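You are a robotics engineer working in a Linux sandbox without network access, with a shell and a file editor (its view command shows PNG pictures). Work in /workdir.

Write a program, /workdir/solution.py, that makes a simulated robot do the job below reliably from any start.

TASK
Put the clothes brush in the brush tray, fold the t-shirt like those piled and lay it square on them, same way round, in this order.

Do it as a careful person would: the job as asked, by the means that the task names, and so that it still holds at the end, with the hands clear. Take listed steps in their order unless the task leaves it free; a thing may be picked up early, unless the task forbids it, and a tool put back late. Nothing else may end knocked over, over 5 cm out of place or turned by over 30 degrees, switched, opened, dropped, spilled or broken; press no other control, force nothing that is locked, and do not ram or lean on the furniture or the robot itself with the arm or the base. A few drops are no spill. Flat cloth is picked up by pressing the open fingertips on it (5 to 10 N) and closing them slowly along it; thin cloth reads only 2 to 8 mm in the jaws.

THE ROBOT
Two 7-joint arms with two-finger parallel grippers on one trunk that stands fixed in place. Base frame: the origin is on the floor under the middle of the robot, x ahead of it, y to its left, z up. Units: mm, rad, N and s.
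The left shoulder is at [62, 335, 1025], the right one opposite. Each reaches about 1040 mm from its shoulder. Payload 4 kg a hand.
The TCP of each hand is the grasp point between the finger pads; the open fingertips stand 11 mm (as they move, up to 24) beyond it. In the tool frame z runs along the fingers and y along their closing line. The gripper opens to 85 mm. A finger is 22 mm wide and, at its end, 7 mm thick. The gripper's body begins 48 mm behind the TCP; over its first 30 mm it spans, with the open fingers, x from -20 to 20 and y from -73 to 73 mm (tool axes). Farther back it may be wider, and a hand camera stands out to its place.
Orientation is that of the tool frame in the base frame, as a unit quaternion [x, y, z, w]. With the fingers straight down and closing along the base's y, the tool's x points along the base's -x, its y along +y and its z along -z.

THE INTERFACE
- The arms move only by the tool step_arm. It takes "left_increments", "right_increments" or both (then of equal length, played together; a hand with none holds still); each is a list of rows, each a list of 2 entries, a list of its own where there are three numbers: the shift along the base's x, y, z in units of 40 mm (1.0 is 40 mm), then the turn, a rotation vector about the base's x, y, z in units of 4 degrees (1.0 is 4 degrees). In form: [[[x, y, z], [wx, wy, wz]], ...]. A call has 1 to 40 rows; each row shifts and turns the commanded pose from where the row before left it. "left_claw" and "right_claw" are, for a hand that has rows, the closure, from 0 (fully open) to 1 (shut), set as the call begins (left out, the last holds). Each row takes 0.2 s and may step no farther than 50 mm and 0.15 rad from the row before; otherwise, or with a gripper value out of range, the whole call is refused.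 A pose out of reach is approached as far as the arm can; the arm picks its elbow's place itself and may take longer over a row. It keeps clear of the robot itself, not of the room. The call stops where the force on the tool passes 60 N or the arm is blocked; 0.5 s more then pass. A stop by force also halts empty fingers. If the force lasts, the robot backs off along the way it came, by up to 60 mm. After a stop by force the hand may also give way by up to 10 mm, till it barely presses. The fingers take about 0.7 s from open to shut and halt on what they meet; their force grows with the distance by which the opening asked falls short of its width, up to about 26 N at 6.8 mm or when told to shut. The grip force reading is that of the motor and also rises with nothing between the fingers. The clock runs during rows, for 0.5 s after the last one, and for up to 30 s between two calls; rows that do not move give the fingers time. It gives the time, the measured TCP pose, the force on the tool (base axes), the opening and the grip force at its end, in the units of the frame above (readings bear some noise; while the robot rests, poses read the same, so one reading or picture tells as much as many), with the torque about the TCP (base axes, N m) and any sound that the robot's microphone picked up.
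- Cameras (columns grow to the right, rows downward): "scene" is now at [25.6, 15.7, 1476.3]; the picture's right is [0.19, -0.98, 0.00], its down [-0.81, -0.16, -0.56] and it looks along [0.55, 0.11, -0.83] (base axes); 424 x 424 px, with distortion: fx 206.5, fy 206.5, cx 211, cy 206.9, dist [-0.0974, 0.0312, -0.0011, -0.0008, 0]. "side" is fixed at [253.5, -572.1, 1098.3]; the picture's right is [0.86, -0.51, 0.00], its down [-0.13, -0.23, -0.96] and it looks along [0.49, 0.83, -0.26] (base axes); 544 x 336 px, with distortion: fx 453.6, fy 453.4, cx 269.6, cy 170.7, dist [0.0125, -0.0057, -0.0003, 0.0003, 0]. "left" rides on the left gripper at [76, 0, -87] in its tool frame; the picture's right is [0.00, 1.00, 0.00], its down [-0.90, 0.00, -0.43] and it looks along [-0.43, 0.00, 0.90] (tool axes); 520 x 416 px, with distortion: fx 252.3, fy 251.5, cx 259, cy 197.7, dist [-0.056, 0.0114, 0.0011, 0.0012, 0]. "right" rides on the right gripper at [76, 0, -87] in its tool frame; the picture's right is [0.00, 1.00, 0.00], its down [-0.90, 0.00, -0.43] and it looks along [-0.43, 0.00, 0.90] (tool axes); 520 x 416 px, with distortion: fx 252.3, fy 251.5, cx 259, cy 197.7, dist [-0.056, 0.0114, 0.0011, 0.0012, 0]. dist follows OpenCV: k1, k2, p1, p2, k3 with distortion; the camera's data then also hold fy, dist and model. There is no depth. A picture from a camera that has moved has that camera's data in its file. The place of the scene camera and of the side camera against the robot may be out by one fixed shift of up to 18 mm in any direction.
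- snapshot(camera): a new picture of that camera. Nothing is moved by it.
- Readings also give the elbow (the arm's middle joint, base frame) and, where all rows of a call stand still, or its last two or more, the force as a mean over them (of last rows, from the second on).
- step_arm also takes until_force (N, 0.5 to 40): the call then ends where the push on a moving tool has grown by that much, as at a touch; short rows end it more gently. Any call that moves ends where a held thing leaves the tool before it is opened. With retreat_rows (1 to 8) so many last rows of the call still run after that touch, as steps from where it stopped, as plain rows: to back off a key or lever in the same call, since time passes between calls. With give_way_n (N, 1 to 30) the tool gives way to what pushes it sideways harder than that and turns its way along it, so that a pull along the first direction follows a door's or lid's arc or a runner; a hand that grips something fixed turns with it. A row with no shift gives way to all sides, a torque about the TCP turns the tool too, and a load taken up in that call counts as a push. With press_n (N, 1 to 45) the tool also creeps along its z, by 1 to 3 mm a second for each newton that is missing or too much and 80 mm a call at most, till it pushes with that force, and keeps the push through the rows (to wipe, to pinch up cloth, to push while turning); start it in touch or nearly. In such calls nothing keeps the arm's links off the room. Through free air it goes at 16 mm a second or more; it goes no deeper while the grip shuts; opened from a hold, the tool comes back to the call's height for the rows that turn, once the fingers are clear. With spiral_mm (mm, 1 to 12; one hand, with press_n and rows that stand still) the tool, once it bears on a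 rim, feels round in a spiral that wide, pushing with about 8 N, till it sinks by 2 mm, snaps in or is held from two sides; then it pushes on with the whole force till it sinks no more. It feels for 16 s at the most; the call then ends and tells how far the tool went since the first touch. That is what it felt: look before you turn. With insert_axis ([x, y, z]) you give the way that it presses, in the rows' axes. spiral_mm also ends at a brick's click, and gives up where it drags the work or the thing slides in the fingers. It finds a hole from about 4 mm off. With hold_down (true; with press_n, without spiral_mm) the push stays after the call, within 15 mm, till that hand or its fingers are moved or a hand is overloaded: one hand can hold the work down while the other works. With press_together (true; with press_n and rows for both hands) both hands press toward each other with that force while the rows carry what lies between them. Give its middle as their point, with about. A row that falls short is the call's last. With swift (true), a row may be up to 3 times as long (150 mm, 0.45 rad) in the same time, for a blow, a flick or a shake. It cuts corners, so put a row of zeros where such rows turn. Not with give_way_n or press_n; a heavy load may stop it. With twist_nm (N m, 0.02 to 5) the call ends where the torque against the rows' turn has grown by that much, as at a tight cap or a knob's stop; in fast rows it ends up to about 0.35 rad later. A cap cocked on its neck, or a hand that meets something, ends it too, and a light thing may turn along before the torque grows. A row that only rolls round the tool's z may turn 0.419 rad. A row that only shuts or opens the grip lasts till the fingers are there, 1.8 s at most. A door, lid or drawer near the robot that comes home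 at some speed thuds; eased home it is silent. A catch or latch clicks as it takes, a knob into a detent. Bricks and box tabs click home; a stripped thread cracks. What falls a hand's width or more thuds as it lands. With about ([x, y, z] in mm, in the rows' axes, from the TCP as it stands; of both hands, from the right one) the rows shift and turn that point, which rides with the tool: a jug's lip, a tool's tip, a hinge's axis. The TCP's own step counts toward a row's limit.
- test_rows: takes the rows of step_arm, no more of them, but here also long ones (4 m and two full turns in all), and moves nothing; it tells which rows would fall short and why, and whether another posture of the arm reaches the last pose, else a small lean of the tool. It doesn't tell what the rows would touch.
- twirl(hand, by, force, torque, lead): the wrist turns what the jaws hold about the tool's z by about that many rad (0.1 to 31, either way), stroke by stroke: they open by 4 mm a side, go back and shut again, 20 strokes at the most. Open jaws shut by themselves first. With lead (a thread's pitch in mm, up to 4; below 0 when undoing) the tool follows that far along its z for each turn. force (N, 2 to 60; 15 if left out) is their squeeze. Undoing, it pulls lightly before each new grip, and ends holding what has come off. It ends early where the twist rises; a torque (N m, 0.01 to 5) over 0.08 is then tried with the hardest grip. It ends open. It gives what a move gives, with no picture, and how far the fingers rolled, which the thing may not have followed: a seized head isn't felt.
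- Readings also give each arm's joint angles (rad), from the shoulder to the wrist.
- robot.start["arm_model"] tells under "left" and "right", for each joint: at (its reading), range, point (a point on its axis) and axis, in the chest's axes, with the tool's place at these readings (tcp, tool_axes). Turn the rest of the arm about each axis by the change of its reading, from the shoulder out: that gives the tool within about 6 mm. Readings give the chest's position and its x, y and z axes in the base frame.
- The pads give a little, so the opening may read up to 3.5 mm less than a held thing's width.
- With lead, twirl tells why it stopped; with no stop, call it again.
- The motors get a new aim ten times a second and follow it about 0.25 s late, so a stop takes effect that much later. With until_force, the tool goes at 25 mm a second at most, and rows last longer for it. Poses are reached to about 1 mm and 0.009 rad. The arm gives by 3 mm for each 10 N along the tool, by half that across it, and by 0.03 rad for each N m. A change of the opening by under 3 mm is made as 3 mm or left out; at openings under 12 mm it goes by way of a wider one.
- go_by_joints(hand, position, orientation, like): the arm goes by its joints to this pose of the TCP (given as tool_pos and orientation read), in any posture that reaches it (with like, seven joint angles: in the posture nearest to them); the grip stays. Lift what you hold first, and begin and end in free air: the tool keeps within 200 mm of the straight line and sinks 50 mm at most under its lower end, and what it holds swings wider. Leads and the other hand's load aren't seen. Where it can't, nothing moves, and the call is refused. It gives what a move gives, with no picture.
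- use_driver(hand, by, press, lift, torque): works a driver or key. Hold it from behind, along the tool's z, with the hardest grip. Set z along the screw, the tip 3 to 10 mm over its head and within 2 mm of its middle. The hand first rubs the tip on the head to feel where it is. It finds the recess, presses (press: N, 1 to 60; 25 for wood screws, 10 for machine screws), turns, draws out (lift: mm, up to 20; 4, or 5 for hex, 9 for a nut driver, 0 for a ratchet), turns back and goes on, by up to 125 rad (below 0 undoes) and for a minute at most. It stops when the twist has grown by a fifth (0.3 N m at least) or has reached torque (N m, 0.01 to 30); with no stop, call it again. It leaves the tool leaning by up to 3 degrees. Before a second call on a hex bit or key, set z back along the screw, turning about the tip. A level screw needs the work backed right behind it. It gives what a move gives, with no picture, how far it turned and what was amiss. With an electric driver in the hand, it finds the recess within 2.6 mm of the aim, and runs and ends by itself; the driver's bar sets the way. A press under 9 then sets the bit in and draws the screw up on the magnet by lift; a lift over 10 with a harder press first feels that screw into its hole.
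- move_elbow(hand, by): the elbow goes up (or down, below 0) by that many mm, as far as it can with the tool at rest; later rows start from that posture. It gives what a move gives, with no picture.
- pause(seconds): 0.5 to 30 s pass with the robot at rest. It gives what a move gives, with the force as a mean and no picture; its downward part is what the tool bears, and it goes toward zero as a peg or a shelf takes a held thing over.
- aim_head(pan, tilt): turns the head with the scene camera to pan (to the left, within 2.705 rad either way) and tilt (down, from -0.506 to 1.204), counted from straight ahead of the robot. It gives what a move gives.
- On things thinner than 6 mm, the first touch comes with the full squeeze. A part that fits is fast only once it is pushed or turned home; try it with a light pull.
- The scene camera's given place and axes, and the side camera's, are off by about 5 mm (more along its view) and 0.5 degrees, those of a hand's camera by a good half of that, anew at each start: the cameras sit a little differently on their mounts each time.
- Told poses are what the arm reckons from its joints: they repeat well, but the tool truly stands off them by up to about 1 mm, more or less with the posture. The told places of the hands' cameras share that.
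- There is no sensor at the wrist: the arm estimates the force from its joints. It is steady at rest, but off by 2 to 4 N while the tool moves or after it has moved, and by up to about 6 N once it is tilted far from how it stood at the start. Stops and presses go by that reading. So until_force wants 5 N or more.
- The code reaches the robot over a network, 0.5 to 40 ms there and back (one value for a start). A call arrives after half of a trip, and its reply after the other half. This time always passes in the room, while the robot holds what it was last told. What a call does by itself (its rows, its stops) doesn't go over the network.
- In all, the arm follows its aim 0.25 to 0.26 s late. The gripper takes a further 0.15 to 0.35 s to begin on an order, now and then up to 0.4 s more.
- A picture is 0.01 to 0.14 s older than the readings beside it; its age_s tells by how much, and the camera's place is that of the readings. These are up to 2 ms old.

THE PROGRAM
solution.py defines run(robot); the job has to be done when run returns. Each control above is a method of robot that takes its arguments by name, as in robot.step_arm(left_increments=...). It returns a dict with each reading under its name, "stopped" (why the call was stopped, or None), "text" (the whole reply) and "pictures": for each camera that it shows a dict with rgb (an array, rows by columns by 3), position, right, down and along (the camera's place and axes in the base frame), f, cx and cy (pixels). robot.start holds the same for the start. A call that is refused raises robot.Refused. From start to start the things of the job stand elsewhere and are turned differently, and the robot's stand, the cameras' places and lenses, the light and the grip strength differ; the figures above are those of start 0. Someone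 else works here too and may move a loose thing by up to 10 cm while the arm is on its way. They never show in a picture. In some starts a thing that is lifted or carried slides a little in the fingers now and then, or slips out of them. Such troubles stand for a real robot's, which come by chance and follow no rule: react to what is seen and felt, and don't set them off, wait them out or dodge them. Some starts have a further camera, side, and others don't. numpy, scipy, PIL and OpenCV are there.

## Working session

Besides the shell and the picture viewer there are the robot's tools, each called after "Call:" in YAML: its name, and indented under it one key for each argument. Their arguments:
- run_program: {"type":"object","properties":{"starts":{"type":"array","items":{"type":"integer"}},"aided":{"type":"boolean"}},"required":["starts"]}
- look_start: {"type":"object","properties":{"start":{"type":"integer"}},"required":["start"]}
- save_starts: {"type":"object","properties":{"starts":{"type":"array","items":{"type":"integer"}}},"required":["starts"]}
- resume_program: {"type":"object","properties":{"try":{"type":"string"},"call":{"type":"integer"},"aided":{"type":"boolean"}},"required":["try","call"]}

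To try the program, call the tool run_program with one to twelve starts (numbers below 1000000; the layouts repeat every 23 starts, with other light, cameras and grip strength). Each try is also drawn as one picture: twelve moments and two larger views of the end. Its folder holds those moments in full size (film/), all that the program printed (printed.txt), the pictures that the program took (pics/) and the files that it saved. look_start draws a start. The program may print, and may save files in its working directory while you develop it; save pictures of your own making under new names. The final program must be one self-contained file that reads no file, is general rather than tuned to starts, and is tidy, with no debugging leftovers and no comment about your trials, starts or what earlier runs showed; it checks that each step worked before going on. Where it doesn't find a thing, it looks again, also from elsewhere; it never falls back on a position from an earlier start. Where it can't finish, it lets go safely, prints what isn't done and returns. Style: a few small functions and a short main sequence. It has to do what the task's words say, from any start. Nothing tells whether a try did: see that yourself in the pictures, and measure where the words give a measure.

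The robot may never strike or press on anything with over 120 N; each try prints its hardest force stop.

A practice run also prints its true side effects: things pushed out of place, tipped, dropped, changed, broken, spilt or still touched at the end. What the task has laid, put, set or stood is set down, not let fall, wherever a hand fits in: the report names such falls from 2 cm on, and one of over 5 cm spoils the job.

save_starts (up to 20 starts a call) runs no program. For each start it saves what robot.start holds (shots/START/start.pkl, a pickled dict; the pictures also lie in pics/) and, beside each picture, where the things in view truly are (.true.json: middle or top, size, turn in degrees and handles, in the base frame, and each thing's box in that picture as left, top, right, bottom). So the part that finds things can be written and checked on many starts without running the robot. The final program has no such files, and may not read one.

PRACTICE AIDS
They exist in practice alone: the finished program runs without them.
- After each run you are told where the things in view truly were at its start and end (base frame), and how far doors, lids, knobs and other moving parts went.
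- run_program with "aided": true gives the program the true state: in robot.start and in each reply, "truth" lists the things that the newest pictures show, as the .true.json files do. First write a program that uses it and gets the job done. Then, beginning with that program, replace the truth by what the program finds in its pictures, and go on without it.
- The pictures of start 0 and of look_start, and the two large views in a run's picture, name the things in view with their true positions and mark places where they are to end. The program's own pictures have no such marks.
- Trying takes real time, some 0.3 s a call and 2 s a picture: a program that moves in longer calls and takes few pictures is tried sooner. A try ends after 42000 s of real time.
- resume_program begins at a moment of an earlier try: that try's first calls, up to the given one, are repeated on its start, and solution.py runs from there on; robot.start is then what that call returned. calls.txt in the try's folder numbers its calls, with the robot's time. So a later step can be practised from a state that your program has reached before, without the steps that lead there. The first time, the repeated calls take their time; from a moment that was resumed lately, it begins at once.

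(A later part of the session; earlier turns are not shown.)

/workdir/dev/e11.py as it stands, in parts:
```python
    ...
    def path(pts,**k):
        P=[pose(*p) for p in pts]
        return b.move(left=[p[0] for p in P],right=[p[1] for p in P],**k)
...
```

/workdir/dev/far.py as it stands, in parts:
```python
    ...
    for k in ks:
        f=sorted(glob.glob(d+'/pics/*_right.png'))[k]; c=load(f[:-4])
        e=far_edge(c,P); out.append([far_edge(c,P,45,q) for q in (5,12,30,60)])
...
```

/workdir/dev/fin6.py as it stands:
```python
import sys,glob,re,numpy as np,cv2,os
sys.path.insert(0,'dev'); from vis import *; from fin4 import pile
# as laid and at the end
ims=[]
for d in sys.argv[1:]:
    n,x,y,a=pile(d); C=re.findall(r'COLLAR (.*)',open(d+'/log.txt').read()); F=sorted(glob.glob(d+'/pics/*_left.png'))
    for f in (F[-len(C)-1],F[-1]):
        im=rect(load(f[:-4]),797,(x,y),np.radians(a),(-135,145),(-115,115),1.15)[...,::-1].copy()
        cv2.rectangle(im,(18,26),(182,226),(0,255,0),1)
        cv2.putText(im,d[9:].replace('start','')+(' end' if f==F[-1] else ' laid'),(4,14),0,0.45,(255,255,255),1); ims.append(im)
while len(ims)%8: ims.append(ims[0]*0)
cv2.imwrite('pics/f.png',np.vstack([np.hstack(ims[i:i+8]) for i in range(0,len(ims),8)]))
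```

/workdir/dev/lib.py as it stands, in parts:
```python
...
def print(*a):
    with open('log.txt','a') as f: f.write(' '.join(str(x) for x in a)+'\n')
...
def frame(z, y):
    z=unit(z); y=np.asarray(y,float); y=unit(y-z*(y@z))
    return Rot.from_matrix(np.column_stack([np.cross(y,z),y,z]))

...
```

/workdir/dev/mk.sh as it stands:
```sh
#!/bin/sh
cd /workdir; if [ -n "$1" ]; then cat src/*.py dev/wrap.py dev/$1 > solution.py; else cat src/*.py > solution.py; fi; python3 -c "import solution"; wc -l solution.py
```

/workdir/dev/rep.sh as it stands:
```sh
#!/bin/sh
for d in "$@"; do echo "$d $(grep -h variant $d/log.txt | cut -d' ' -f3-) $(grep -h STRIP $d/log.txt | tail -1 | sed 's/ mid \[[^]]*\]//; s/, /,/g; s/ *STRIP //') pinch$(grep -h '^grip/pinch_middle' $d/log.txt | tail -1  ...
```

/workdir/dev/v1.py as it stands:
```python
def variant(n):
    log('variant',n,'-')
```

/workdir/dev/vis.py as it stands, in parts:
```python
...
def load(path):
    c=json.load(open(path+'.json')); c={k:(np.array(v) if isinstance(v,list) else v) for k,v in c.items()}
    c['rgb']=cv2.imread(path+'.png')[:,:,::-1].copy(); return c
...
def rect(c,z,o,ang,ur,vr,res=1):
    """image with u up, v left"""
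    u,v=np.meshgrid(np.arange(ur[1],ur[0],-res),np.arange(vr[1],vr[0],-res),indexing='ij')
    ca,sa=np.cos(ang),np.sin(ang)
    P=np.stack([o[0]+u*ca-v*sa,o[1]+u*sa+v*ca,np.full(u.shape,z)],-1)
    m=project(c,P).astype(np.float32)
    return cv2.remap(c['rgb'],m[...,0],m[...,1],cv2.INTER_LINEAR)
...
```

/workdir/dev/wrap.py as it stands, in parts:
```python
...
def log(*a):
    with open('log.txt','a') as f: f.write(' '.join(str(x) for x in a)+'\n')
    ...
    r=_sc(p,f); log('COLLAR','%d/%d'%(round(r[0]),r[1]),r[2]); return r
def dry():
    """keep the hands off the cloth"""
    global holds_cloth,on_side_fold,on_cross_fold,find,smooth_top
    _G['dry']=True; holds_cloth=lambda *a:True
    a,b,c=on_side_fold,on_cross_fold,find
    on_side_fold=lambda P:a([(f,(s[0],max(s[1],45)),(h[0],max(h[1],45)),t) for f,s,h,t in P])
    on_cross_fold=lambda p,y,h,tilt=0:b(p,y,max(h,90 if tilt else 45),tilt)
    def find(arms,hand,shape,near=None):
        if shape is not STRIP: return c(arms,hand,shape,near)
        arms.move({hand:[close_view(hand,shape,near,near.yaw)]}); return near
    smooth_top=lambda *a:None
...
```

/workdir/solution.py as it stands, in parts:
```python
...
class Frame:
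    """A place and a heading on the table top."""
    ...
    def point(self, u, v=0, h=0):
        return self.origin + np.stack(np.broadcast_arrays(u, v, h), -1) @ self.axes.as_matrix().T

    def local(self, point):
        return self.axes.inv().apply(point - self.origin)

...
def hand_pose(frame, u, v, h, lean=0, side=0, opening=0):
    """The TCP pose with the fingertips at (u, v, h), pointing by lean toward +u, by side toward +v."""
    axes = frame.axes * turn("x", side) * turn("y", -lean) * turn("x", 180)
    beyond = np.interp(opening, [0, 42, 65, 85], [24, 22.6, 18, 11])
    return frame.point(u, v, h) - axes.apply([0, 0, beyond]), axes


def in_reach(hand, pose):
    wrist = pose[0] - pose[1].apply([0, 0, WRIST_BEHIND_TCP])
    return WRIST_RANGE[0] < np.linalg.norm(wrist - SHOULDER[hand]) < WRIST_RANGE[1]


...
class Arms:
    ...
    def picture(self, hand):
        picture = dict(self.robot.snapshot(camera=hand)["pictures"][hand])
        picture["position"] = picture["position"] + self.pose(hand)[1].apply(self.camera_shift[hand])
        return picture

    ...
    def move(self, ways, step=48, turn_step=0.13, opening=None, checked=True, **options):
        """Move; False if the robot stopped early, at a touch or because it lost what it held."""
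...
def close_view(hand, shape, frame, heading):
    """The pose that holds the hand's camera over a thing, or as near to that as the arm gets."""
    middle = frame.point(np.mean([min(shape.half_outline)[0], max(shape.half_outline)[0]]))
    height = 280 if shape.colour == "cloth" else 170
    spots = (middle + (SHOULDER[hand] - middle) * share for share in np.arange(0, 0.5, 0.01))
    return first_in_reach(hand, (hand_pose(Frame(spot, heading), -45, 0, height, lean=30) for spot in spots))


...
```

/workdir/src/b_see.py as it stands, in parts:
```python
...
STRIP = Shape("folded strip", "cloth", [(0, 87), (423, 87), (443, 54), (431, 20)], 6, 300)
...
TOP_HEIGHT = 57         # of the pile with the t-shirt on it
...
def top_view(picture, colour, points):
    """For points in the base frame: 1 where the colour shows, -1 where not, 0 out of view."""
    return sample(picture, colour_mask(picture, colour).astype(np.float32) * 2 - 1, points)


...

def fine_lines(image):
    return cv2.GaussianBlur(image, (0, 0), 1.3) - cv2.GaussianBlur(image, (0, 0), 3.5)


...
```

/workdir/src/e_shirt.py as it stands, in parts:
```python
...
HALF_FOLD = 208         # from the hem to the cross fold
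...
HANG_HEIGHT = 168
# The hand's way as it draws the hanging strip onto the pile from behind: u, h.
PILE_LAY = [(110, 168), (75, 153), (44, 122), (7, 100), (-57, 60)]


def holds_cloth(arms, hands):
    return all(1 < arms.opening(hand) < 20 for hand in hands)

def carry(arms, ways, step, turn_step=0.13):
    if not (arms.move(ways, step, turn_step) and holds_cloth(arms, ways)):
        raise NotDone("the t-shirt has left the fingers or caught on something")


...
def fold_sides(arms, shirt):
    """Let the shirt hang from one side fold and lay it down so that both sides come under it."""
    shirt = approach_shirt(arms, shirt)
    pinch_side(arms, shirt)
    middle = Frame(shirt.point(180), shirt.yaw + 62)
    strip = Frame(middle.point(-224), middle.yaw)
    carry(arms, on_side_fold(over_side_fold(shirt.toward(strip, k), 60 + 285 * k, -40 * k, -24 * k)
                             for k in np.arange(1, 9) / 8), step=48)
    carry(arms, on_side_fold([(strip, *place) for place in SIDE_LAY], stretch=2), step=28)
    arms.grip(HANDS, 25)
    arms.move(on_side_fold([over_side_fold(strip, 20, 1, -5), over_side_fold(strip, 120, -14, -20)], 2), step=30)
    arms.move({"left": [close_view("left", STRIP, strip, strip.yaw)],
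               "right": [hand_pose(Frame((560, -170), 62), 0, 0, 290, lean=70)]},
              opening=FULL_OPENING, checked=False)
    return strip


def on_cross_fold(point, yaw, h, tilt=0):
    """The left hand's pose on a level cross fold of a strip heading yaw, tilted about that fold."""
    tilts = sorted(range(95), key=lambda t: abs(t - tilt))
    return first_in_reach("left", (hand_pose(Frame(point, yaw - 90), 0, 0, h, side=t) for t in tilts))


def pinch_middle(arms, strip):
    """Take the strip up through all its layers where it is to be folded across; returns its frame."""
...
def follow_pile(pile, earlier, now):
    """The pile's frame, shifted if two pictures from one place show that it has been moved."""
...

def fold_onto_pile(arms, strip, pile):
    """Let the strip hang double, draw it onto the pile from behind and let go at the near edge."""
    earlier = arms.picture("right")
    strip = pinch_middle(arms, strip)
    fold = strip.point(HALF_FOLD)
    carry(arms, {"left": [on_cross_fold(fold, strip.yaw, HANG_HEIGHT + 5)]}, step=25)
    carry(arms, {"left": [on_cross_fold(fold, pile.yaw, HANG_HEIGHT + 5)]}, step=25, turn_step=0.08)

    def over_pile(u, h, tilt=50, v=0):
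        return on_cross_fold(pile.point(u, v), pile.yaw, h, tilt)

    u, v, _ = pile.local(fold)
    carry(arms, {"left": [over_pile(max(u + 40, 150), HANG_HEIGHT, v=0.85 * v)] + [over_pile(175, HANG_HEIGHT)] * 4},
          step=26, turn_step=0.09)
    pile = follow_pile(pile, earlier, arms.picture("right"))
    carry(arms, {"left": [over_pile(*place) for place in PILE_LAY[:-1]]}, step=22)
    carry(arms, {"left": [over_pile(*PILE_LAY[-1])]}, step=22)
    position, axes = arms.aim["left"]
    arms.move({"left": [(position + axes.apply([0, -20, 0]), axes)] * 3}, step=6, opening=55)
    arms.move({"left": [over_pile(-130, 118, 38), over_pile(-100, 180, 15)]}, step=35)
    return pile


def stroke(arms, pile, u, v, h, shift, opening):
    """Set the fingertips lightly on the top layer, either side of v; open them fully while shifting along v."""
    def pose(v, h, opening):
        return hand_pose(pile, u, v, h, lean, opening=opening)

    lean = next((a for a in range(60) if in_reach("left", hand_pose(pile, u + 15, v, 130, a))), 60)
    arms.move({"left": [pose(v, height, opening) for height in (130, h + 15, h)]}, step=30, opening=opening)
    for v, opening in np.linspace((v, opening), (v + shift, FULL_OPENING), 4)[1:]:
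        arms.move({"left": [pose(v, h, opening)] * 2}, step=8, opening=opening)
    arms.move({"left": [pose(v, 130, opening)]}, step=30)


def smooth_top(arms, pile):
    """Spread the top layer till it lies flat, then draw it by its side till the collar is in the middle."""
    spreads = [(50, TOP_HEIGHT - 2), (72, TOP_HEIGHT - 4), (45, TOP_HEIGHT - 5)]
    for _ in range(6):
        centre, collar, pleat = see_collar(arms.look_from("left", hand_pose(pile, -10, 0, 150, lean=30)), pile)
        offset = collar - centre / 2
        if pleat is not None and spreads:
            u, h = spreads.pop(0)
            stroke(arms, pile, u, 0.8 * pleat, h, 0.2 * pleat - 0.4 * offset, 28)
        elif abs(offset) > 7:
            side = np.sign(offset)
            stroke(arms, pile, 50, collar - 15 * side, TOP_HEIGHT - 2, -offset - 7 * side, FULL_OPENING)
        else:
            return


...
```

View /workdir/pics/a.png

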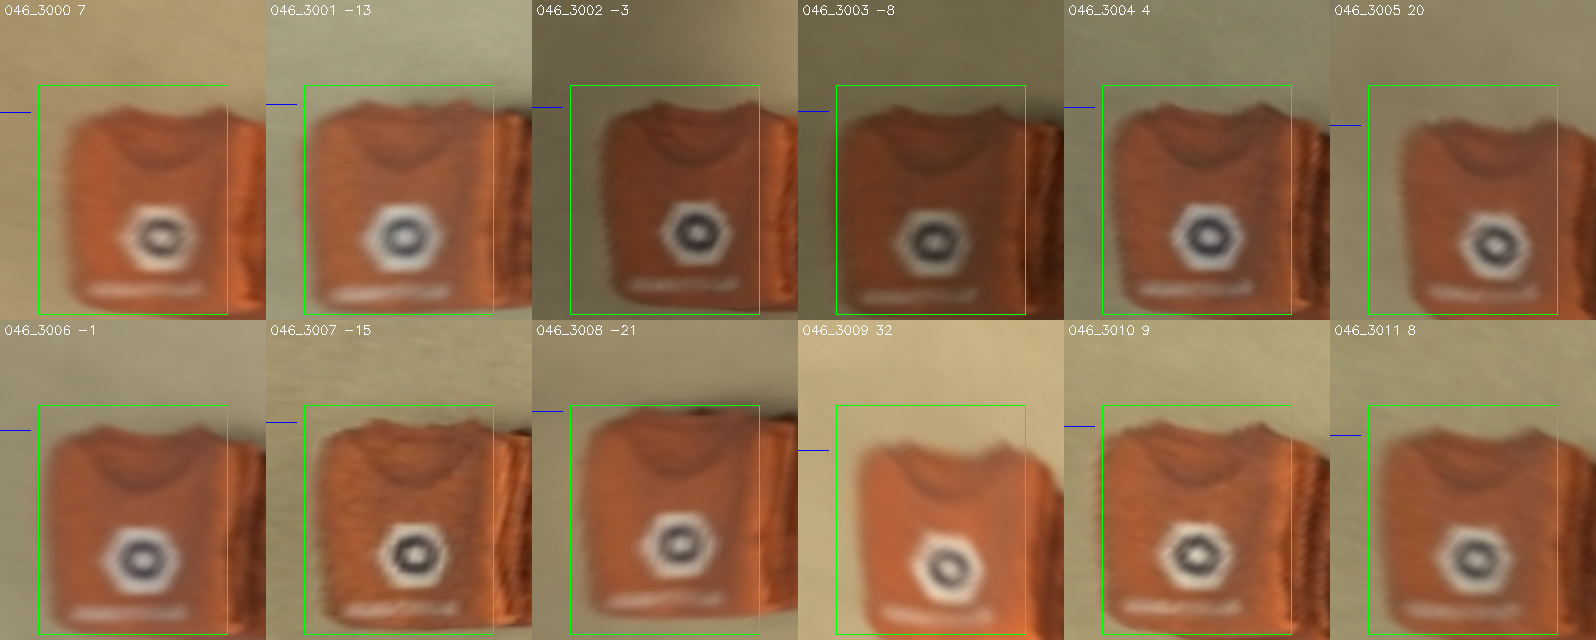

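```bash
cd /workdir && python3 - <<'E'
import glob,re,numpy as np
R=[]
for d in sorted(glob.glob('runs/04[0-4]*')):
    try: L=open(d+'/log.txt').read().split('\n')
    except: continue
    i=[k for k,l in enumerate(L) if l.startswith('follow')]
    j=[k for k,l in enumerate(L) if l.startswith('snap left') and 'smooth_top' in l]
    if not i or not j: continue
    def T(l): return dict(eval('['+l.split('truth')[1].rsplit(')',1)[0].replace(') (','),(')+')]'))
    try: a=T(L[i[0]-1]); b=T(L[j[0]+1])
    except Exception as e: print(d,e); continue
    w=float(re.findall(r' w([\d.]+) g',[l for l in L if l.startswith('pinch_middle/fold')][-1])[0])
    r=[w,a['own_corners'][0][2],a['own_corners'][1][2],a['neck'][2],a['centre'][2],b['own_corners'][0][0],b['own_corners'][1][0],b['neck'][0],b['centre'][0]]
    print(d[5:],r)
E
```

```text
040_start1 [6.8, 27, 2, 30, 118, 87, 100, 103, -6]
040_start12 [8.0, 7, 2, 33, 116, 105, 128, 91, -1]
040_start14 [7.5, 6, 2, 30, 119, 105, 114, 98, -6]
040_start2 [7.5, 25, 22, 27, 122, 86, 87, 99, -11]
040_start3 [7.6, 4, 1, 33, 115, 106, 135, 97, -1]
040_start37 [6.8, 1, 2, 30, 112, 114, 135, 98, 1]
040_start4 [8.4, 26, 8, 27, 123, 85, 100, 100, -11]
040_start41 [7.6, 2, 3, 46, 108, 146, 118, 91, 4]
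040_start5 [7.2, 2, 2, 27, 113, 121, 122, 98, 3]
040_start56 [6.9, 17, 2, 40, 118, 95, 113, 94, -6]
040_start7 [6.7, 17, 9, 25, 120, 97, 99, 105, -4]
040_start9 [7.5, 6, 2, 36, 118, 106, 118, 98, -3]
041_start12 [7.6, 26, 3, 19, 119, 77, 92, 96, -15]
041_start13 [7.1, 39, 20, 17, 120, 57, 69, 84, -20]
041_start16 [6.8, 43, 1, 24, 119, 63, 89, 97, -17]
041_start17 [4.3, 16, 2, 12, 100, 79, 101, 93, -3]
041_start20 [6.7, 28, 6, 15, 113, 73, 87, 99, -13]
041_start21 [5.6, 39, 15, 24, 114, 60, 77, 95, -15]
041_start22 [6.3, 4, 2, 5, 101, 96, 136, 106, 2]
041_start3 [7.6, 23, 2, 18, 114, 81, 110, 97, -9]
041_start37 [6.4, 5, 2, 18, 105, 92, 96, 100, -6]
041_start41 [7.2, 26, 3, 16, 117, 74, 91, 96, -15]
041_start5 [8.1, 39, 2, 17, 122, 58, 90, 91, -20]
041_start56 [5.0, 18, 3, 14, 112, 82, 87, 100, -11]
042_start16 [7.6, 17, 1, 37, 121, 87, 107, 91, -15]
042_start17 [7.9, 14, 6, 32, 119, 93, 87, 91, -15]
042_start20 [8.0, 26, 2, 28, 123, 77, 118, 92, -16]
042_start21 [7.3, 27, 4, 36, 121, 76, 98, 91, -17]
042_start22 [7.6, 26, 1, 33, 122, 77, 101, 92, -18]
042_start3 [6.9, 7, 7, 26, 116, 100, 95, 94, -8]
042_start37 [7.7, 28, 23, 34, 126, 78, 83, 90, -20]
042_start41 [7.6, 29, 9, 32, 124, 75, 95, 85, -18]
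042_start44 [7.6, 26, 6, 36, 121, 79, 96, 93, -16]
042_start51 [7.7, 16, 3, 30, 123, 86, 96, 88, -18]
042_start56 [6.9, 27, 12, 34, 121, 80, 88, 93, -15]
042_start64 [7.2, 27, 17, 25, 122, 75, 84, 96, -17]
043_start17 [7.7, 29, 23, 31, 123, 82, 86, 95, -13]
043_start70 [8.1, 30, 7, 35, 124, 85, 100, 98, -11]
043_start71 [7.5, 19, 2, 29, 123, 94, 111, 97, -11]
043_start72 [7.6, 11, 1, 39, 119, 106, 122, 98, -4]
043_start75 [8.4, 25, 2, 27, 122, 85, 113, 100, -8]
043_start76 [7.6, 30, 21, 28, 118, 84, 90, 107, -7]
043_start78 [7.1, 2, 2, 31, 112, 117, 140, 96, 1]
043_start80 [7.1, 20, 2, 33, 115, 97, 114, 103, -1]
043_start81 [7.0, 18, 1, 21, 118, 94, 105, 105, -4]
043_start82 [7.2, 18, 10, 31, 122, 95, 106, 96, -7]
043_start84 [6.8, 6, 2, 23, 112, 108, 113, 106, 2]
043_start88 [6.8, 19, 2, 35, 124, 95, 110, 98, -7]
```

```bash
cd /workdir && python3 - <<'E'
import re
p='src/b_see.py'; s=open(p).read()
s=s.replace('''def fine_lines(image):''','''def overhang(picture, pile):
    """How far cloth reaches out beyond the pile's far edge."""
    behind = pile.point(np.arange(108, 170)[:, None], np.arange(-100, 101), TOP_HEIGHT)
    return np.count_nonzero((top_view(picture, "cloth", behind) > 0).sum(1) > 15)


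def fine_lines(image):''')
open(p,'w').write(s)
p='src/e_shirt.py'; s=open(p).read()
s=s.replace('''(7, 100), (-57, 60)]
''','''(7, 100), (-57, 60)]
# Where the right hand watches the pile from: clear of the left hand's work, and beside the far edge.
FAR_WATCH = hand_pose(Frame((560, -170), 62), 0, 0, 290, lean=70)
NEAR_WATCH = hand_pose(Frame((750, 260), 62), 0, 0, 250, lean=55)
''')
s=s.replace('''    arms.move({"left": [close_view("left", STRIP, strip, strip.yaw)],
               "right": [hand_pose(Frame((560, -170), 62), 0, 0, 290, lean=70)]},
''','''    arms.move({"left": [close_view("left", STRIP, strip, strip.yaw)], "right": [FAR_WATCH]},
''')
a=s.index('def fold_onto_pile'); b=s.index('def stroke')
s=s[:a]+'''def over_pile(pile, u, h, tilt=50, v=0):
    return on_cross_fold(pile.point(u, v), pile.yaw, h, tilt)


def fold_onto_pile(arms, strip, pile):
    """Let the strip hang double and draw it onto the pile from behind; returns the pile's frame."""
    earlier = arms.picture("right")
    strip = pinch_middle(arms, strip)
    fold = strip.point(HALF_FOLD)
    carry(arms, {"left": [on_cross_fold(fold, strip.yaw, HANG_HEIGHT + 5)]}, step=25)
    carry(arms, {"left": [on_cross_fold(fold, pile.yaw, HANG_HEIGHT + 5)]}, step=25, turn_step=0.08)
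    u, v, _ = pile.local(fold)
    around = over_pile(pile, max(u + 40, 150), HANG_HEIGHT, v=0.85 * v)
    carry(arms, {"left": [around] + [over_pile(pile, 175, HANG_HEIGHT)] * 4}, step=26, turn_step=0.09)
    pile = follow_pile(pile, earlier, arms.picture("right"))
    for places in (PILE_LAY[:-1], PILE_LAY[-1:]):
        carry(arms, {"left": [over_pile(pile, *place) for place in places]}, step=22)
    return pile


def release_on_pile(arms, pile):
    """Draw the shirt on by what still hangs over the far edge, and slide the fingers off its fold."""
    arms.move({"right": [NEAR_WATCH]}, checked=False)
    further = min(overhang(arms.picture("right"), pile), 25)
    arms.move({"right": [FAR_WATCH]}, checked=False)
    u, h = PILE_LAY[-1]
    if further > 4:
        u -= further
        carry(arms, {"left": [over_pile(pile, u, h)]}, step=10)
    position, axes = arms.aim["left"]
    arms.move({"left": [(position + axes.apply([0, -20, 0]), axes)] * 3}, step=6, opening=55)
    arms.move({"left": [over_pile(pile, u - 73, 118, 38), over_pile(pile, -100, 180, 15)]}, step=35)


'''+s[b:]
open(p,'w').write(s)
p='src/f_main.py'; s=open(p).read()
s=s.replace('''        smooth_top(arms, pile)''','''        release_on_pile(arms, pile)
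        smooth_top(arms, pile)''')
open(p,'w').write(s)
p='dev/wrap.py'; s=open(p).read()
s=s.replace('def dry():','''_oh=overhang
def overhang(p,f):
    r=_oh(p,f); log('OVERHANG',r); return r
def dry():''')
open(p,'w').write(s)
E
dev/mk.sh v1.py; python3 -c "
import solution as S; print(S.in_reach('right',S.NEAR_WATCH), S.NEAR_WATCH[0])"; cat dev/all.sh
```

```text
685 solution.py
True [ 740.77035383  242.64156018 1003.76583447]
#!/bin/sh
cd /workdir; date; R=$(ls runs | tail -1 | cut -c1-3); D=$(for n in "$@"; do echo runs/${R}_start$n; done); dev/rep.sh $D | sed 's/see pile \([0-9.]*\).*/\1/; s/^runs.//; s/ *truth own_corners,/   /'; python3 dev/fin6.py $D
```

Call:
run_program:
  starts: [3006,78,3003,3009,3005,3001,3008,3000,72,3,37,12]
  aided: true

```text
start 3006: the program ran to its end; ended at 188 s after 97 calls; force stops 0; side effects: none; picture: runs/048_start3006/film.png
truly, at the start (base frame, mm): clothes brush middle [708.0, -63.0, 754.0], turned -11.0 degrees; brush tray top [637.0, -230.0, 744.0], turned 21.0 degrees; orange camp t-shirt middle [757.0, 180.0, 742.0], its own corners (two of the hem, then the upper outer ends) [[517.0, 335.0, 742.0], [533.0, 3.0, 742.0], [883.0, -67.0, 743.0], [860.0, 437.0, 743.0]], the middle of its top edge [959.0, 189.0, 742.0], 100% lying open; brush tray middle [637.0, -230.0, 754.0], turned 21.0 degrees; folded camp t-shirt middle [627.0, 537.0, 771.0], turned -91.0 degrees; folded camp t-shirt middle [626.0, 525.0, 750.0], turned -94.0 degrees
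truly, at the end (base frame, mm): clothes brush middle [637.0, -230.0, 758.0], turned 22.0 degrees; brush tray top [637.0, -230.0, 744.0], turned 21.0 degrees; orange camp t-shirt middle [612.0, 536.0, 795.0], its own corners (two of the hem, then the upper outer ends) [[713.0, 529.0, 795.0], [736.0, 482.0, 792.0], [637.0, 595.0, 798.0], [637.0, 467.0, 793.0]], the middle of its top edge [719.0, 544.0, 795.0], 25% lying open; folded camp t-shirt middle [627.0, 537.0, 771.0], turned -91.0 degrees; folded camp t-shirt middle [626.0, 525.0, 750.0], turned -94.0 degrees; brush tray middle [637.0, -230.0, 754.0], turned 21.0 degrees

start 78: the program ran to its end; ended at 207 s after 107 calls; force stops 0; side effects: none; picture: runs/048_start78/film.png
truly, at the start (base frame, mm): clothes brush middle [579.0, -31.0, 754.0], turned -4.0 degrees; brush tray top [696.0, -195.0, 744.0], turned -14.0 degrees; orange camp t-shirt middle [737.0, 196.0, 742.0], its own corners (two of the hem, then the upper outer ends) [[494.0, 345.0, 742.0], [518.0, 13.0, 742.0], [870.0, -48.0, 743.0], [834.0, 456.0, 743.0]], the middle of its top edge [940.0, 210.0, 742.0], 100% lying open; brush tray middle [696.0, -195.0, 754.0], turned -14.0 degrees; folded camp t-shirt middle [637.0, 567.0, 771.0], turned -99.0 degrees; folded camp t-shirt middle [634.0, 557.0, 750.0], turned -101.0 degrees
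truly, at the end (base frame, mm): clothes brush middle [697.0, -194.0, 758.0], turned -13.0 degrees; brush tray top [696.0, -195.0, 744.0], turned -14.0 degrees; orange camp t-shirt middle [623.0, 566.0, 795.0], its own corners (two of the hem, then the upper outer ends) [[721.0, 561.0, 798.0], [736.0, 511.0, 791.0], [658.0, 619.0, 804.0], [642.0, 500.0, 794.0]], the middle of its top edge [733.0, 561.0, 793.0], 27% lying open; folded camp t-shirt middle [637.0, 567.0, 771.0], turned -99.0 degrees; folded camp t-shirt middle [634.0, 557.0, 750.0], turned -101.0 degrees; brush tray middle [696.0, -195.0, 754.0], turned -14.0 degrees

start 3003: the program ran to its end; ended at 183 s after 97 calls; force stops 0; side effects: none; picture: runs/048_start3003/film.png
truly, at the start (base frame, mm): clothes brush middle [623.0, 0.0, 754.0], turned 11.0 degrees; brush tray top [634.0, -180.0, 744.0], turned -13.0 degrees; orange camp t-shirt middle [735.0, 208.0, 742.0], its own corners (two of the hem, then the upper outer ends) [[488.0, 351.0, 742.0], [521.0, 20.0, 742.0], [874.0, -32.0, 743.0], [825.0, 470.0, 743.0]], the middle of its top edge [937.0, 228.0, 742.0], 100% lying open; brush tray middle [634.0, -180.0, 754.0], turned -13.0 degrees
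truly, at the end (base frame, mm): clothes brush middle [635.0, -179.0, 758.0], turned -13.0 degrees; brush tray top [634.0, -180.0, 744.0], turned -13.0 degrees; orange camp t-shirt middle [684.0, 638.0, 794.0], its own corners (two of the hem, then the upper outer ends) [[783.0, 647.0, 801.0], [785.0, 622.0, 796.0], [719.0, 697.0, 797.0], [704.0, 573.0, 791.0]], the middle of its top edge [794.0, 623.0, 797.0], 26% lying open; folded camp t-shirt middle [691.0, 628.0, 771.0], turned -98.0 degrees; folded camp t-shirt middle [687.0, 619.0, 750.0], turned -101.0 degrees; brush tray middle [634.0, -180.0, 754.0], turned -13.0 degrees

start 3009: the program ran to its end; ended at 174 s after 92 calls; force stops 0; side effects: none; picture: runs/048_start3009/film.png
truly, at the start (base frame, mm): clothes brush middle [664.0, -68.0, 754.0], turned 7.0 degrees; brush tray top [720.0, -276.0, 744.0], turned -30.0 degrees; orange camp t-shirt middle [744.0, 150.0, 742.0], its own corners (two of the hem, then the upper outer ends) [[491.0, 281.0, 742.0], [539.0, -48.0, 742.0], [894.0, -83.0, 743.0], [822.0, 416.0, 743.0]], the middle of its top edge [945.0, 179.0, 742.0], 100% lying open; brush tray middle [720.0, -276.0, 754.0], turned -30.0 degrees
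truly, at the end (base frame, mm): clothes brush middle [720.0, -275.0, 758.0], turned -31.0 degrees; brush tray top [720.0, -276.0, 744.0], turned -30.0 degrees; orange camp t-shirt middle [667.0, 538.0, 796.0], its own corners (two of the hem, then the upper outer ends) [[760.0, 584.0, 801.0], [768.0, 581.0, 795.0], [660.0, 602.0, 795.0], [726.0, 493.0, 791.0]], the middle of its top edge [754.0, 604.0, 801.0], 24% lying open; folded camp t-shirt middle [681.0, 546.0, 771.0], turned -58.0 degrees; folded camp t-shirt middle [685.0, 538.0, 750.0], turned -61.0 degrees; brush tray middle [720.0, -276.0, 754.0], turned -30.0 degrees

start 3005: the program ran to its end; ended at 178 s after 91 calls; force stops 0; side effects: none; picture: runs/048_start3005/film.png
truly, at the start (base frame, mm): clothes brush middle [589.0, 33.0, 754.0], turned -9.0 degrees; brush tray top [625.0, -151.0, 744.0], turned 23.0 degrees; orange camp t-shirt middle [765.0, 241.0, 742.0], its own corners (two of the hem, then the upper outer ends) [[535.0, 410.0, 742.0], [531.0, 77.0, 742.0], [877.0, -13.0, 743.0], [882.0, 492.0, 743.0]], the middle of its top edge [967.0, 238.0, 742.0], 100% lying open; brush tray middle [625.0, -151.0, 754.0], turned 23.0 degrees
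truly, at the end (base frame, mm): clothes brush middle [627.0, -151.0, 758.0], turned 23.0 degrees; brush tray top [625.0, -151.0, 744.0], turned 23.0 degrees; orange camp t-shirt middle [700.0, 642.0, 795.0], its own corners (two of the hem, then the upper outer ends) [[801.0, 685.0, 799.0], [808.0, 680.0, 790.0], [706.0, 706.0, 801.0], [742.0, 581.0, 784.0]], the middle of its top edge [803.0, 672.0, 802.0], 26% lying open; folded camp t-shirt middle [715.0, 646.0, 771.0], turned -70.0 degrees; folded camp t-shirt middle [717.0, 639.0, 750.0], turned -72.0 degrees; brush tray middle [625.0, -151.0, 754.0], turned 23.0 degrees

start 3001: the program ran to its end; ended at 180 s after 100 calls; force stops 0; side effects: none; picture: runs/048_start3001/film.png
truly, at the start (base frame, mm): clothes brush middle [670.0, -102.0, 754.0], turned -3.0 degrees; brush tray top [715.0, -234.0, 744.0], turned -19.0 degrees; orange camp t-shirt middle [751.0, 144.0, 742.0], its own corners (two of the hem, then the upper outer ends) [[501.0, 282.0, 742.0], [540.0, -49.0, 742.0], [895.0, -94.0, 743.0], [835.0, 408.0, 743.0]], the middle of its top edge [952.0, 167.0, 742.0], 100% lying open; brush tray middle [715.0, -234.0, 754.0], turned -19.0 degrees; folded camp t-shirt middle [630.0, 507.0, 771.0], turned -103.0 degrees; folded camp t-shirt middle [626.0, 501.0, 750.0], turned -105.0 degrees
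truly, at the end (base frame, mm): clothes brush middle [718.0, -234.0, 758.0], turned -19.0 degrees; brush tray top [715.0, -234.0, 744.0], turned -19.0 degrees; orange camp t-shirt middle [613.0, 515.0, 795.0], its own corners (two of the hem, then the upper outer ends) [[718.0, 507.0, 795.0], [715.0, 478.0, 790.0], [647.0, 575.0, 797.0], [629.0, 444.0, 793.0]], the middle of its top edge [720.0, 501.0, 797.0], 25% lying open; folded camp t-shirt middle [630.0, 507.0, 771.0], turned -102.0 degrees; folded camp t-shirt middle [626.0, 501.0, 750.0], turned -105.0 degrees; brush tray middle [715.0, -234.0, 754.0], turned -19.0 degrees

start 3008: the program ran to its end; ended at 190 s after 98 calls; force stops 0; side effects: none; picture: runs/048_start3008/film.png
truly, at the start (base frame, mm): clothes brush middle [625.0, -28.0, 754.0], turned -8.0 degrees; brush tray top [631.0, -175.0, 744.0], turned 39.0 degrees; orange camp t-shirt middle [767.0, 203.0, 742.0], its own corners (two of the hem, then the upper outer ends) [[536.0, 369.0, 742.0], [535.0, 36.0, 742.0], [882.0, -50.0, 743.0], [882.0, 455.0, 743.0]], the middle of its top edge [970.0, 203.0, 742.0], 100% lying open; brush tray middle [631.0, -175.0, 754.0], turned 39.0 degrees
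truly, at the end (base frame, mm): clothes brush middle [633.0, -173.0, 758.0], turned 39.0 degrees; brush tray top [631.0, -175.0, 744.0], turned 39.0 degrees; orange camp t-shirt middle [672.0, 623.0, 795.0], its own corners (two of the hem, then the upper outer ends) [[763.0, 585.0, 796.0], [774.0, 549.0, 789.0], [718.0, 670.0, 799.0], [677.0, 552.0, 791.0]], the middle of its top edge [777.0, 592.0, 798.0], 26% lying open; folded camp t-shirt middle [690.0, 614.0, 771.0], turned -111.0 degrees; folded camp t-shirt middle [685.0, 611.0, 750.0], turned -114.0 degrees; brush tray middle [631.0, -175.0, 754.0], turned 39.0 degrees

start 3000: the program ran to its end; ended at 212 s after 104 calls; force stops 0; side effects: none; picture: runs/048_start3000/film.png
truly, at the start (base frame, mm): clothes brush middle [693.0, 130.0, 754.0], turned -8.0 degrees; brush tray top [665.0, -57.0, 744.0], turned 47.0 degrees; orange camp t-shirt middle [731.0, 349.0, 742.0], its own corners (two of the hem, then the upper outer ends) [[475.0, 475.0, 742.0], [531.0, 147.0, 742.0], [887.0, 120.0, 743.0], [802.0, 617.0, 743.0]], the middle of its top edge [931.0, 383.0, 742.0], 100% lying open; brush tray middle [665.0, -57.0, 754.0], turned 47.0 degrees
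truly, at the end (base frame, mm): clothes brush middle [667.0, -55.0, 758.0], turned 49.0 degrees; brush tray top [665.0, -57.0, 744.0], turned 47.0 degrees; orange camp t-shirt middle [550.0, 698.0, 794.0], its own corners (two of the hem, then the upper outer ends) [[637.0, 707.0, 800.0], [638.0, 702.0, 793.0], [571.0, 768.0, 800.0], [597.0, 641.0, 791.0]], the middle of its top edge [656.0, 715.0, 783.0], 26% lying open; folded camp t-shirt middle [563.0, 695.0, 771.0], turned -83.0 degrees; folded camp t-shirt middle [563.0, 684.0, 750.0], turned -86.0 degrees; brush tray middle [665.0, -57.0, 754.0], turned 47.0 degrees

start 72: the program ran to its end; ended at 207 s after 118 calls; force stops 0; side effects: none; picture: runs/048_start72/film.png
truly, at the start (base frame, mm): clothes brush middle [636.0, -42.0, 754.0], turned 30.0 degrees; brush tray top [724.0, -218.0, 744.0], turned 23.0 degrees; orange camp t-shirt middle [757.0, 196.0, 742.0], its own corners (two of the hem, then the upper outer ends) [[501.0, 323.0, 742.0], [554.0, -5.0, 742.0], [910.0, -35.0, 743.0], [830.0, 463.0, 743.0]], the middle of its top edge [957.0, 228.0, 742.0], 100% lying open; brush tray middle [724.0, -218.0, 754.0], turned 23.0 degrees
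truly, at the end (base frame, mm): clothes brush middle [724.0, -218.0, 758.0], turned 22.0 degrees; brush tray top [724.0, -218.0, 744.0], turned 23.0 degrees; orange camp t-shirt middle [637.0, 597.0, 795.0], its own corners (two of the hem, then the upper outer ends) [[737.0, 642.0, 797.0], [739.0, 636.0, 790.0], [637.0, 663.0, 802.0], [692.0, 548.0, 793.0]], the middle of its top edge [729.0, 654.0, 799.0], 25% lying open; folded camp t-shirt middle [650.0, 598.0, 771.0], turned -63.0 degrees; folded camp t-shirt middle [652.0, 594.0, 750.0], turned -65.0 degrees; brush tray middle [724.0, -218.0, 754.0], turned 23.0 degrees

start 3: the program ran to its end; ended at 174 s after 91 calls; force stops 0; side effects: none; picture: runs/048_start3/film.png
truly, at the start (base frame, mm): clothes brush middle [636.0, -42.0, 754.0], turned 30.0 degrees; brush tray top [724.0, -218.0, 744.0], turned 23.0 degrees; orange camp t-shirt middle [757.0, 196.0, 742.0], its own corners (two of the hem, then the upper outer ends) [[501.0, 323.0, 742.0], [554.0, -5.0, 742.0], [910.0, -35.0, 743.0], [830.0, 463.0, 743.0]], the middle of its top edge [957.0, 228.0, 742.0], 100% lying open; brush tray middle [724.0, -218.0, 754.0], turned 23.0 degrees
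truly, at the end (base frame, mm): clothes brush middle [723.0, -218.0, 758.0], turned 23.0 degrees; brush tray top [724.0, -218.0, 744.0], turned 23.0 degrees; orange camp t-shirt middle [637.0, 597.0, 794.0], its own corners (two of the hem, then the upper outer ends) [[723.0, 645.0, 804.0], [737.0, 645.0, 791.0], [629.0, 659.0, 795.0], [694.0, 550.0, 789.0]], the middle of its top edge [728.0, 655.0, 809.0], 25% lying open; folded camp t-shirt middle [649.0, 598.0, 771.0], turned -63.0 degrees; folded camp t-shirt middle [652.0, 594.0, 750.0], turned -65.0 degrees; brush tray middle [724.0, -218.0, 754.0], turned 23.0 degrees

start 37: the program ran to its end; ended at 185 s after 99 calls; force stops 0; side effects: none; picture: runs/048_start37/film.png
truly, at the start (base frame, mm): clothes brush middle [688.0, -88.0, 754.0], turned 13.0 degrees; brush tray top [720.0, -232.0, 744.0], turned -34.0 degrees; orange camp t-shirt middle [760.0, 140.0, 742.0], its own corners (two of the hem, then the upper outer ends) [[531.0, 310.0, 742.0], [526.0, -23.0, 742.0], [871.0, -114.0, 743.0], [879.0, 391.0, 743.0]], the middle of its top edge [963.0, 137.0, 742.0], 100% lying open; brush tray middle [720.0, -232.0, 754.0], turned -34.0 degrees
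truly, at the end (base frame, mm): clothes brush middle [722.0, -231.0, 758.0], turned -34.0 degrees; brush tray top [720.0, -232.0, 744.0], turned -34.0 degrees; orange camp t-shirt middle [646.0, 525.0, 796.0], its own corners (two of the hem, then the upper outer ends) [[741.0, 546.0, 800.0], [758.0, 534.0, 789.0], [672.0, 585.0, 796.0], [677.0, 463.0, 789.0]], the middle of its top edge [756.0, 521.0, 795.0], 25% lying open; folded camp t-shirt middle [658.0, 522.0, 771.0], turned -86.0 degrees; folded camp t-shirt middle [660.0, 517.0, 750.0], turned -88.0 degrees; brush tray middle [720.0, -232.0, 754.0], turned -34.0 degrees

start 12: the program ran to its end; ended at 197 s after 105 calls; force stops 0; side effects: none; picture: runs/048_start12/film.png
truly, at the start (base frame, mm): clothes brush middle [677.0, -49.0, 754.0], turned 8.0 degrees; brush tray top [701.0, -202.0, 744.0], turned 38.0 degrees; orange camp t-shirt middle [749.0, 189.0, 742.0], its own corners (two of the hem, then the upper outer ends) [[496.0, 322.0, 742.0], [542.0, -8.0, 742.0], [897.0, -45.0, 743.0], [828.0, 455.0, 743.0]], the middle of its top edge [950.0, 217.0, 742.0], 100% lying open; brush tray middle [701.0, -202.0, 754.0], turned 38.0 degrees; folded camp t-shirt middle [648.0, 581.0, 771.0], turned -93.0 degrees; folded camp t-shirt middle [646.0, 568.0, 750.0], turned -95.0 degrees
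truly, at the end (base frame, mm): clothes brush middle [703.0, -201.0, 758.0], turned 38.0 degrees; brush tray top [701.0, -202.0, 744.0], turned 38.0 degrees; orange camp t-shirt middle [641.0, 577.0, 796.0], its own corners (two of the hem, then the upper outer ends) [[749.0, 564.0, 789.0], [735.0, 481.0, 785.0], [662.0, 633.0, 795.0], [661.0, 518.0, 792.0]], the middle of its top edge [748.0, 574.0, 794.0], 25% lying open; folded camp t-shirt middle [648.0, 581.0, 771.0], turned -93.0 degrees; folded camp t-shirt middle [646.0, 568.0, 750.0], turned -95.0 degrees; brush tray middle [701.0, -202.0, 754.0], turned 38.0 degrees
```

```bash
cd /workdir && N="3006 78 3003 3009 3005 3001 3008 3000 72 3 37 12"; dev/all.sh $N >/dev/null; for n in $N; do f=runs/048_start$n/log.txt; echo "$n $(cat runs/048_start$n/printed.txt) $(grep 'pinch_middle/fold_onto' $f | tail -1 | grep -o 'w[0-9.]* g') $(grep OVERHANG $f) $(grep -B1 OVERHANG $f | head -1 | sed "s/[a-z_']//g" | cut -c8-130) $(grep COLLAR $f | cut -c7- | tr '\n' ';') $(grep -c SHORT $f)"; done; python3 - $N <<'E'
import cv2,glob,numpy as np,sys
sys.path.insert(0,'dev'); from vis import *; from fin4 import pile
ims=[]
for s in sys.argv[1:]:
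    d=f'runs/048_start{s}'; f=sorted(glob.glob(d+'/pics/*_right.png'))[-1]; n,x,y,a=pile(d)
    im=rect(load(f[:-4]),797,(x,y),np.radians(a),(-50,180),(-133,133),1.0)[...,::-1].copy(); cv2.line(im,(33,72),(233,72),(0,255,0),1); cv2.putText(im,s,(4,14),0,0.42,(255,255,255),1)
    ims.append(np.vstack([cv2.resize(cv2.imread(f),(266,213),interpolation=cv2.INTER_AREA),im]))
cv2.imwrite('pics/a.png',np.vstack([np.hstack(ims[i:i+6]) for i in range(0,len(ims),6)]))
E
```

```text
3006  w7.7 g OVERHANG 1 [[86, -5, 69], [109, -40, 54], [6, 61, 66], [13, -65, 55]]) (, [88, 8, 73]) (, [-13, 1, 61]) 840.0 0.23  3/11 15; -2/3 None; 0/7 None; 0
78  w7.8 g OVERHANG 5 [[88, 12, 75], [113, -23, 54], [11, 61, 67], [21, -58, 54]]) (, [100, 14, 81]) (, [-8, 2, 60]) 835.0 0.24  2/19 19.5; -4/8 8.5; -4/-2 None; -2/1 None; 0
3003  w6.8 g OVERHANG 4 [[88, 15, 70], [95, -1, 58], [18, 58, 59], [16, -63, 49]]) (, [98, -6, 70]) (, [-9, 0, 60]) 838.0 0.23  -1/-5 -10; 6/9 None; 4/9 None; 0
3009  w7.5 g OVERHANG 0 [[86, -9, 67], [93, -14, 55], [9, 60, 62], [9, -68, 56]]) (, [89, 10, 71]) (, [-16, 1, 61]) 839.0 0.22  -1/3 None; -1/6 None; 0
3005  w7.2 g OVERHANG 11 [[105, 2, 64], [110, -2, 50], [22, 58, 67], [10, -70, 47]]) (, [100, -8, 67]) (, [-5, 2, 60]) 835.0 0.23  -3/-8 None; -2/-6 None; 0
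3001  w7.9 g OVERHANG 5 [[91, 13, 62], [94, -9, 51], [7, 66, 62], [16, -62, 56]]) (, [91, 7, 77]) (, [-13, 3, 60]) 839.0 0.22  1/9 -13; 4/8 None; 3/13 None; 0
3008  w8.4 g OVERHANG 5 [[81, 1, 64], [108, -22, 52], [6, 65, 64], [15, -59, 53]]) (, [90, 15, 63]) (, [-16, 5, 60]) 837.0 0.23  4/8 3; 0/-3 None; 0/2 None; 0
3000  w7.2 g OVERHANG 2 [[75, 1, 68], [80, 0, 59], [16, 68, 62], [26, -58, 52]]) (, [97, -4, 69]) (, [-13, 4, 60]) 841.0 0.23  3/22 -21; 6/14 14.0; 4/4 None; 3/8 None; 0
72  w8.1 g OVERHANG 0 [[98, 2, 63], [97, -1, 50], [11, 66, 67], [14, -62, 56]]) (, [88, 9, 71]) (, [-12, 5, 62]) 840.0 0.22  3/11 None; 1/3 -24; 5/19 None; 3/9 None; 2/6 None; 0/10 None; 0
3  w6.3 g OVERHANG 5 [[92, 9, 70], [103, 1, 55], [13, 61, 65], [22, -62, 50]]) (, [99, 17, 73]) (, [-6, 4, 60]) 838.0 0.23  4/8 None; 1/9 None; 0
37  w7.7 g OVERHANG 2 [[85, 5, 63], [101, -1, 53], [21, 51, 66], [8, -71, 52]]) (, [93, -31, 59]) (, [-11, -1, 62]) 846.0 0.22  -10/-31 None; 1/-3 None; -1/-4 None; 0
12  w7.6 g OVERHANG 5 [[107, -5, 56], [101, -82, 55], [11, 63, 66], [22, -56, 57]]) (, [102, 7, 60]) (, [-3, 2, 60]) 833.0 0.23  4/17 17.0; -4/-10 None; -4/0 None; -3/0 None; 0
```

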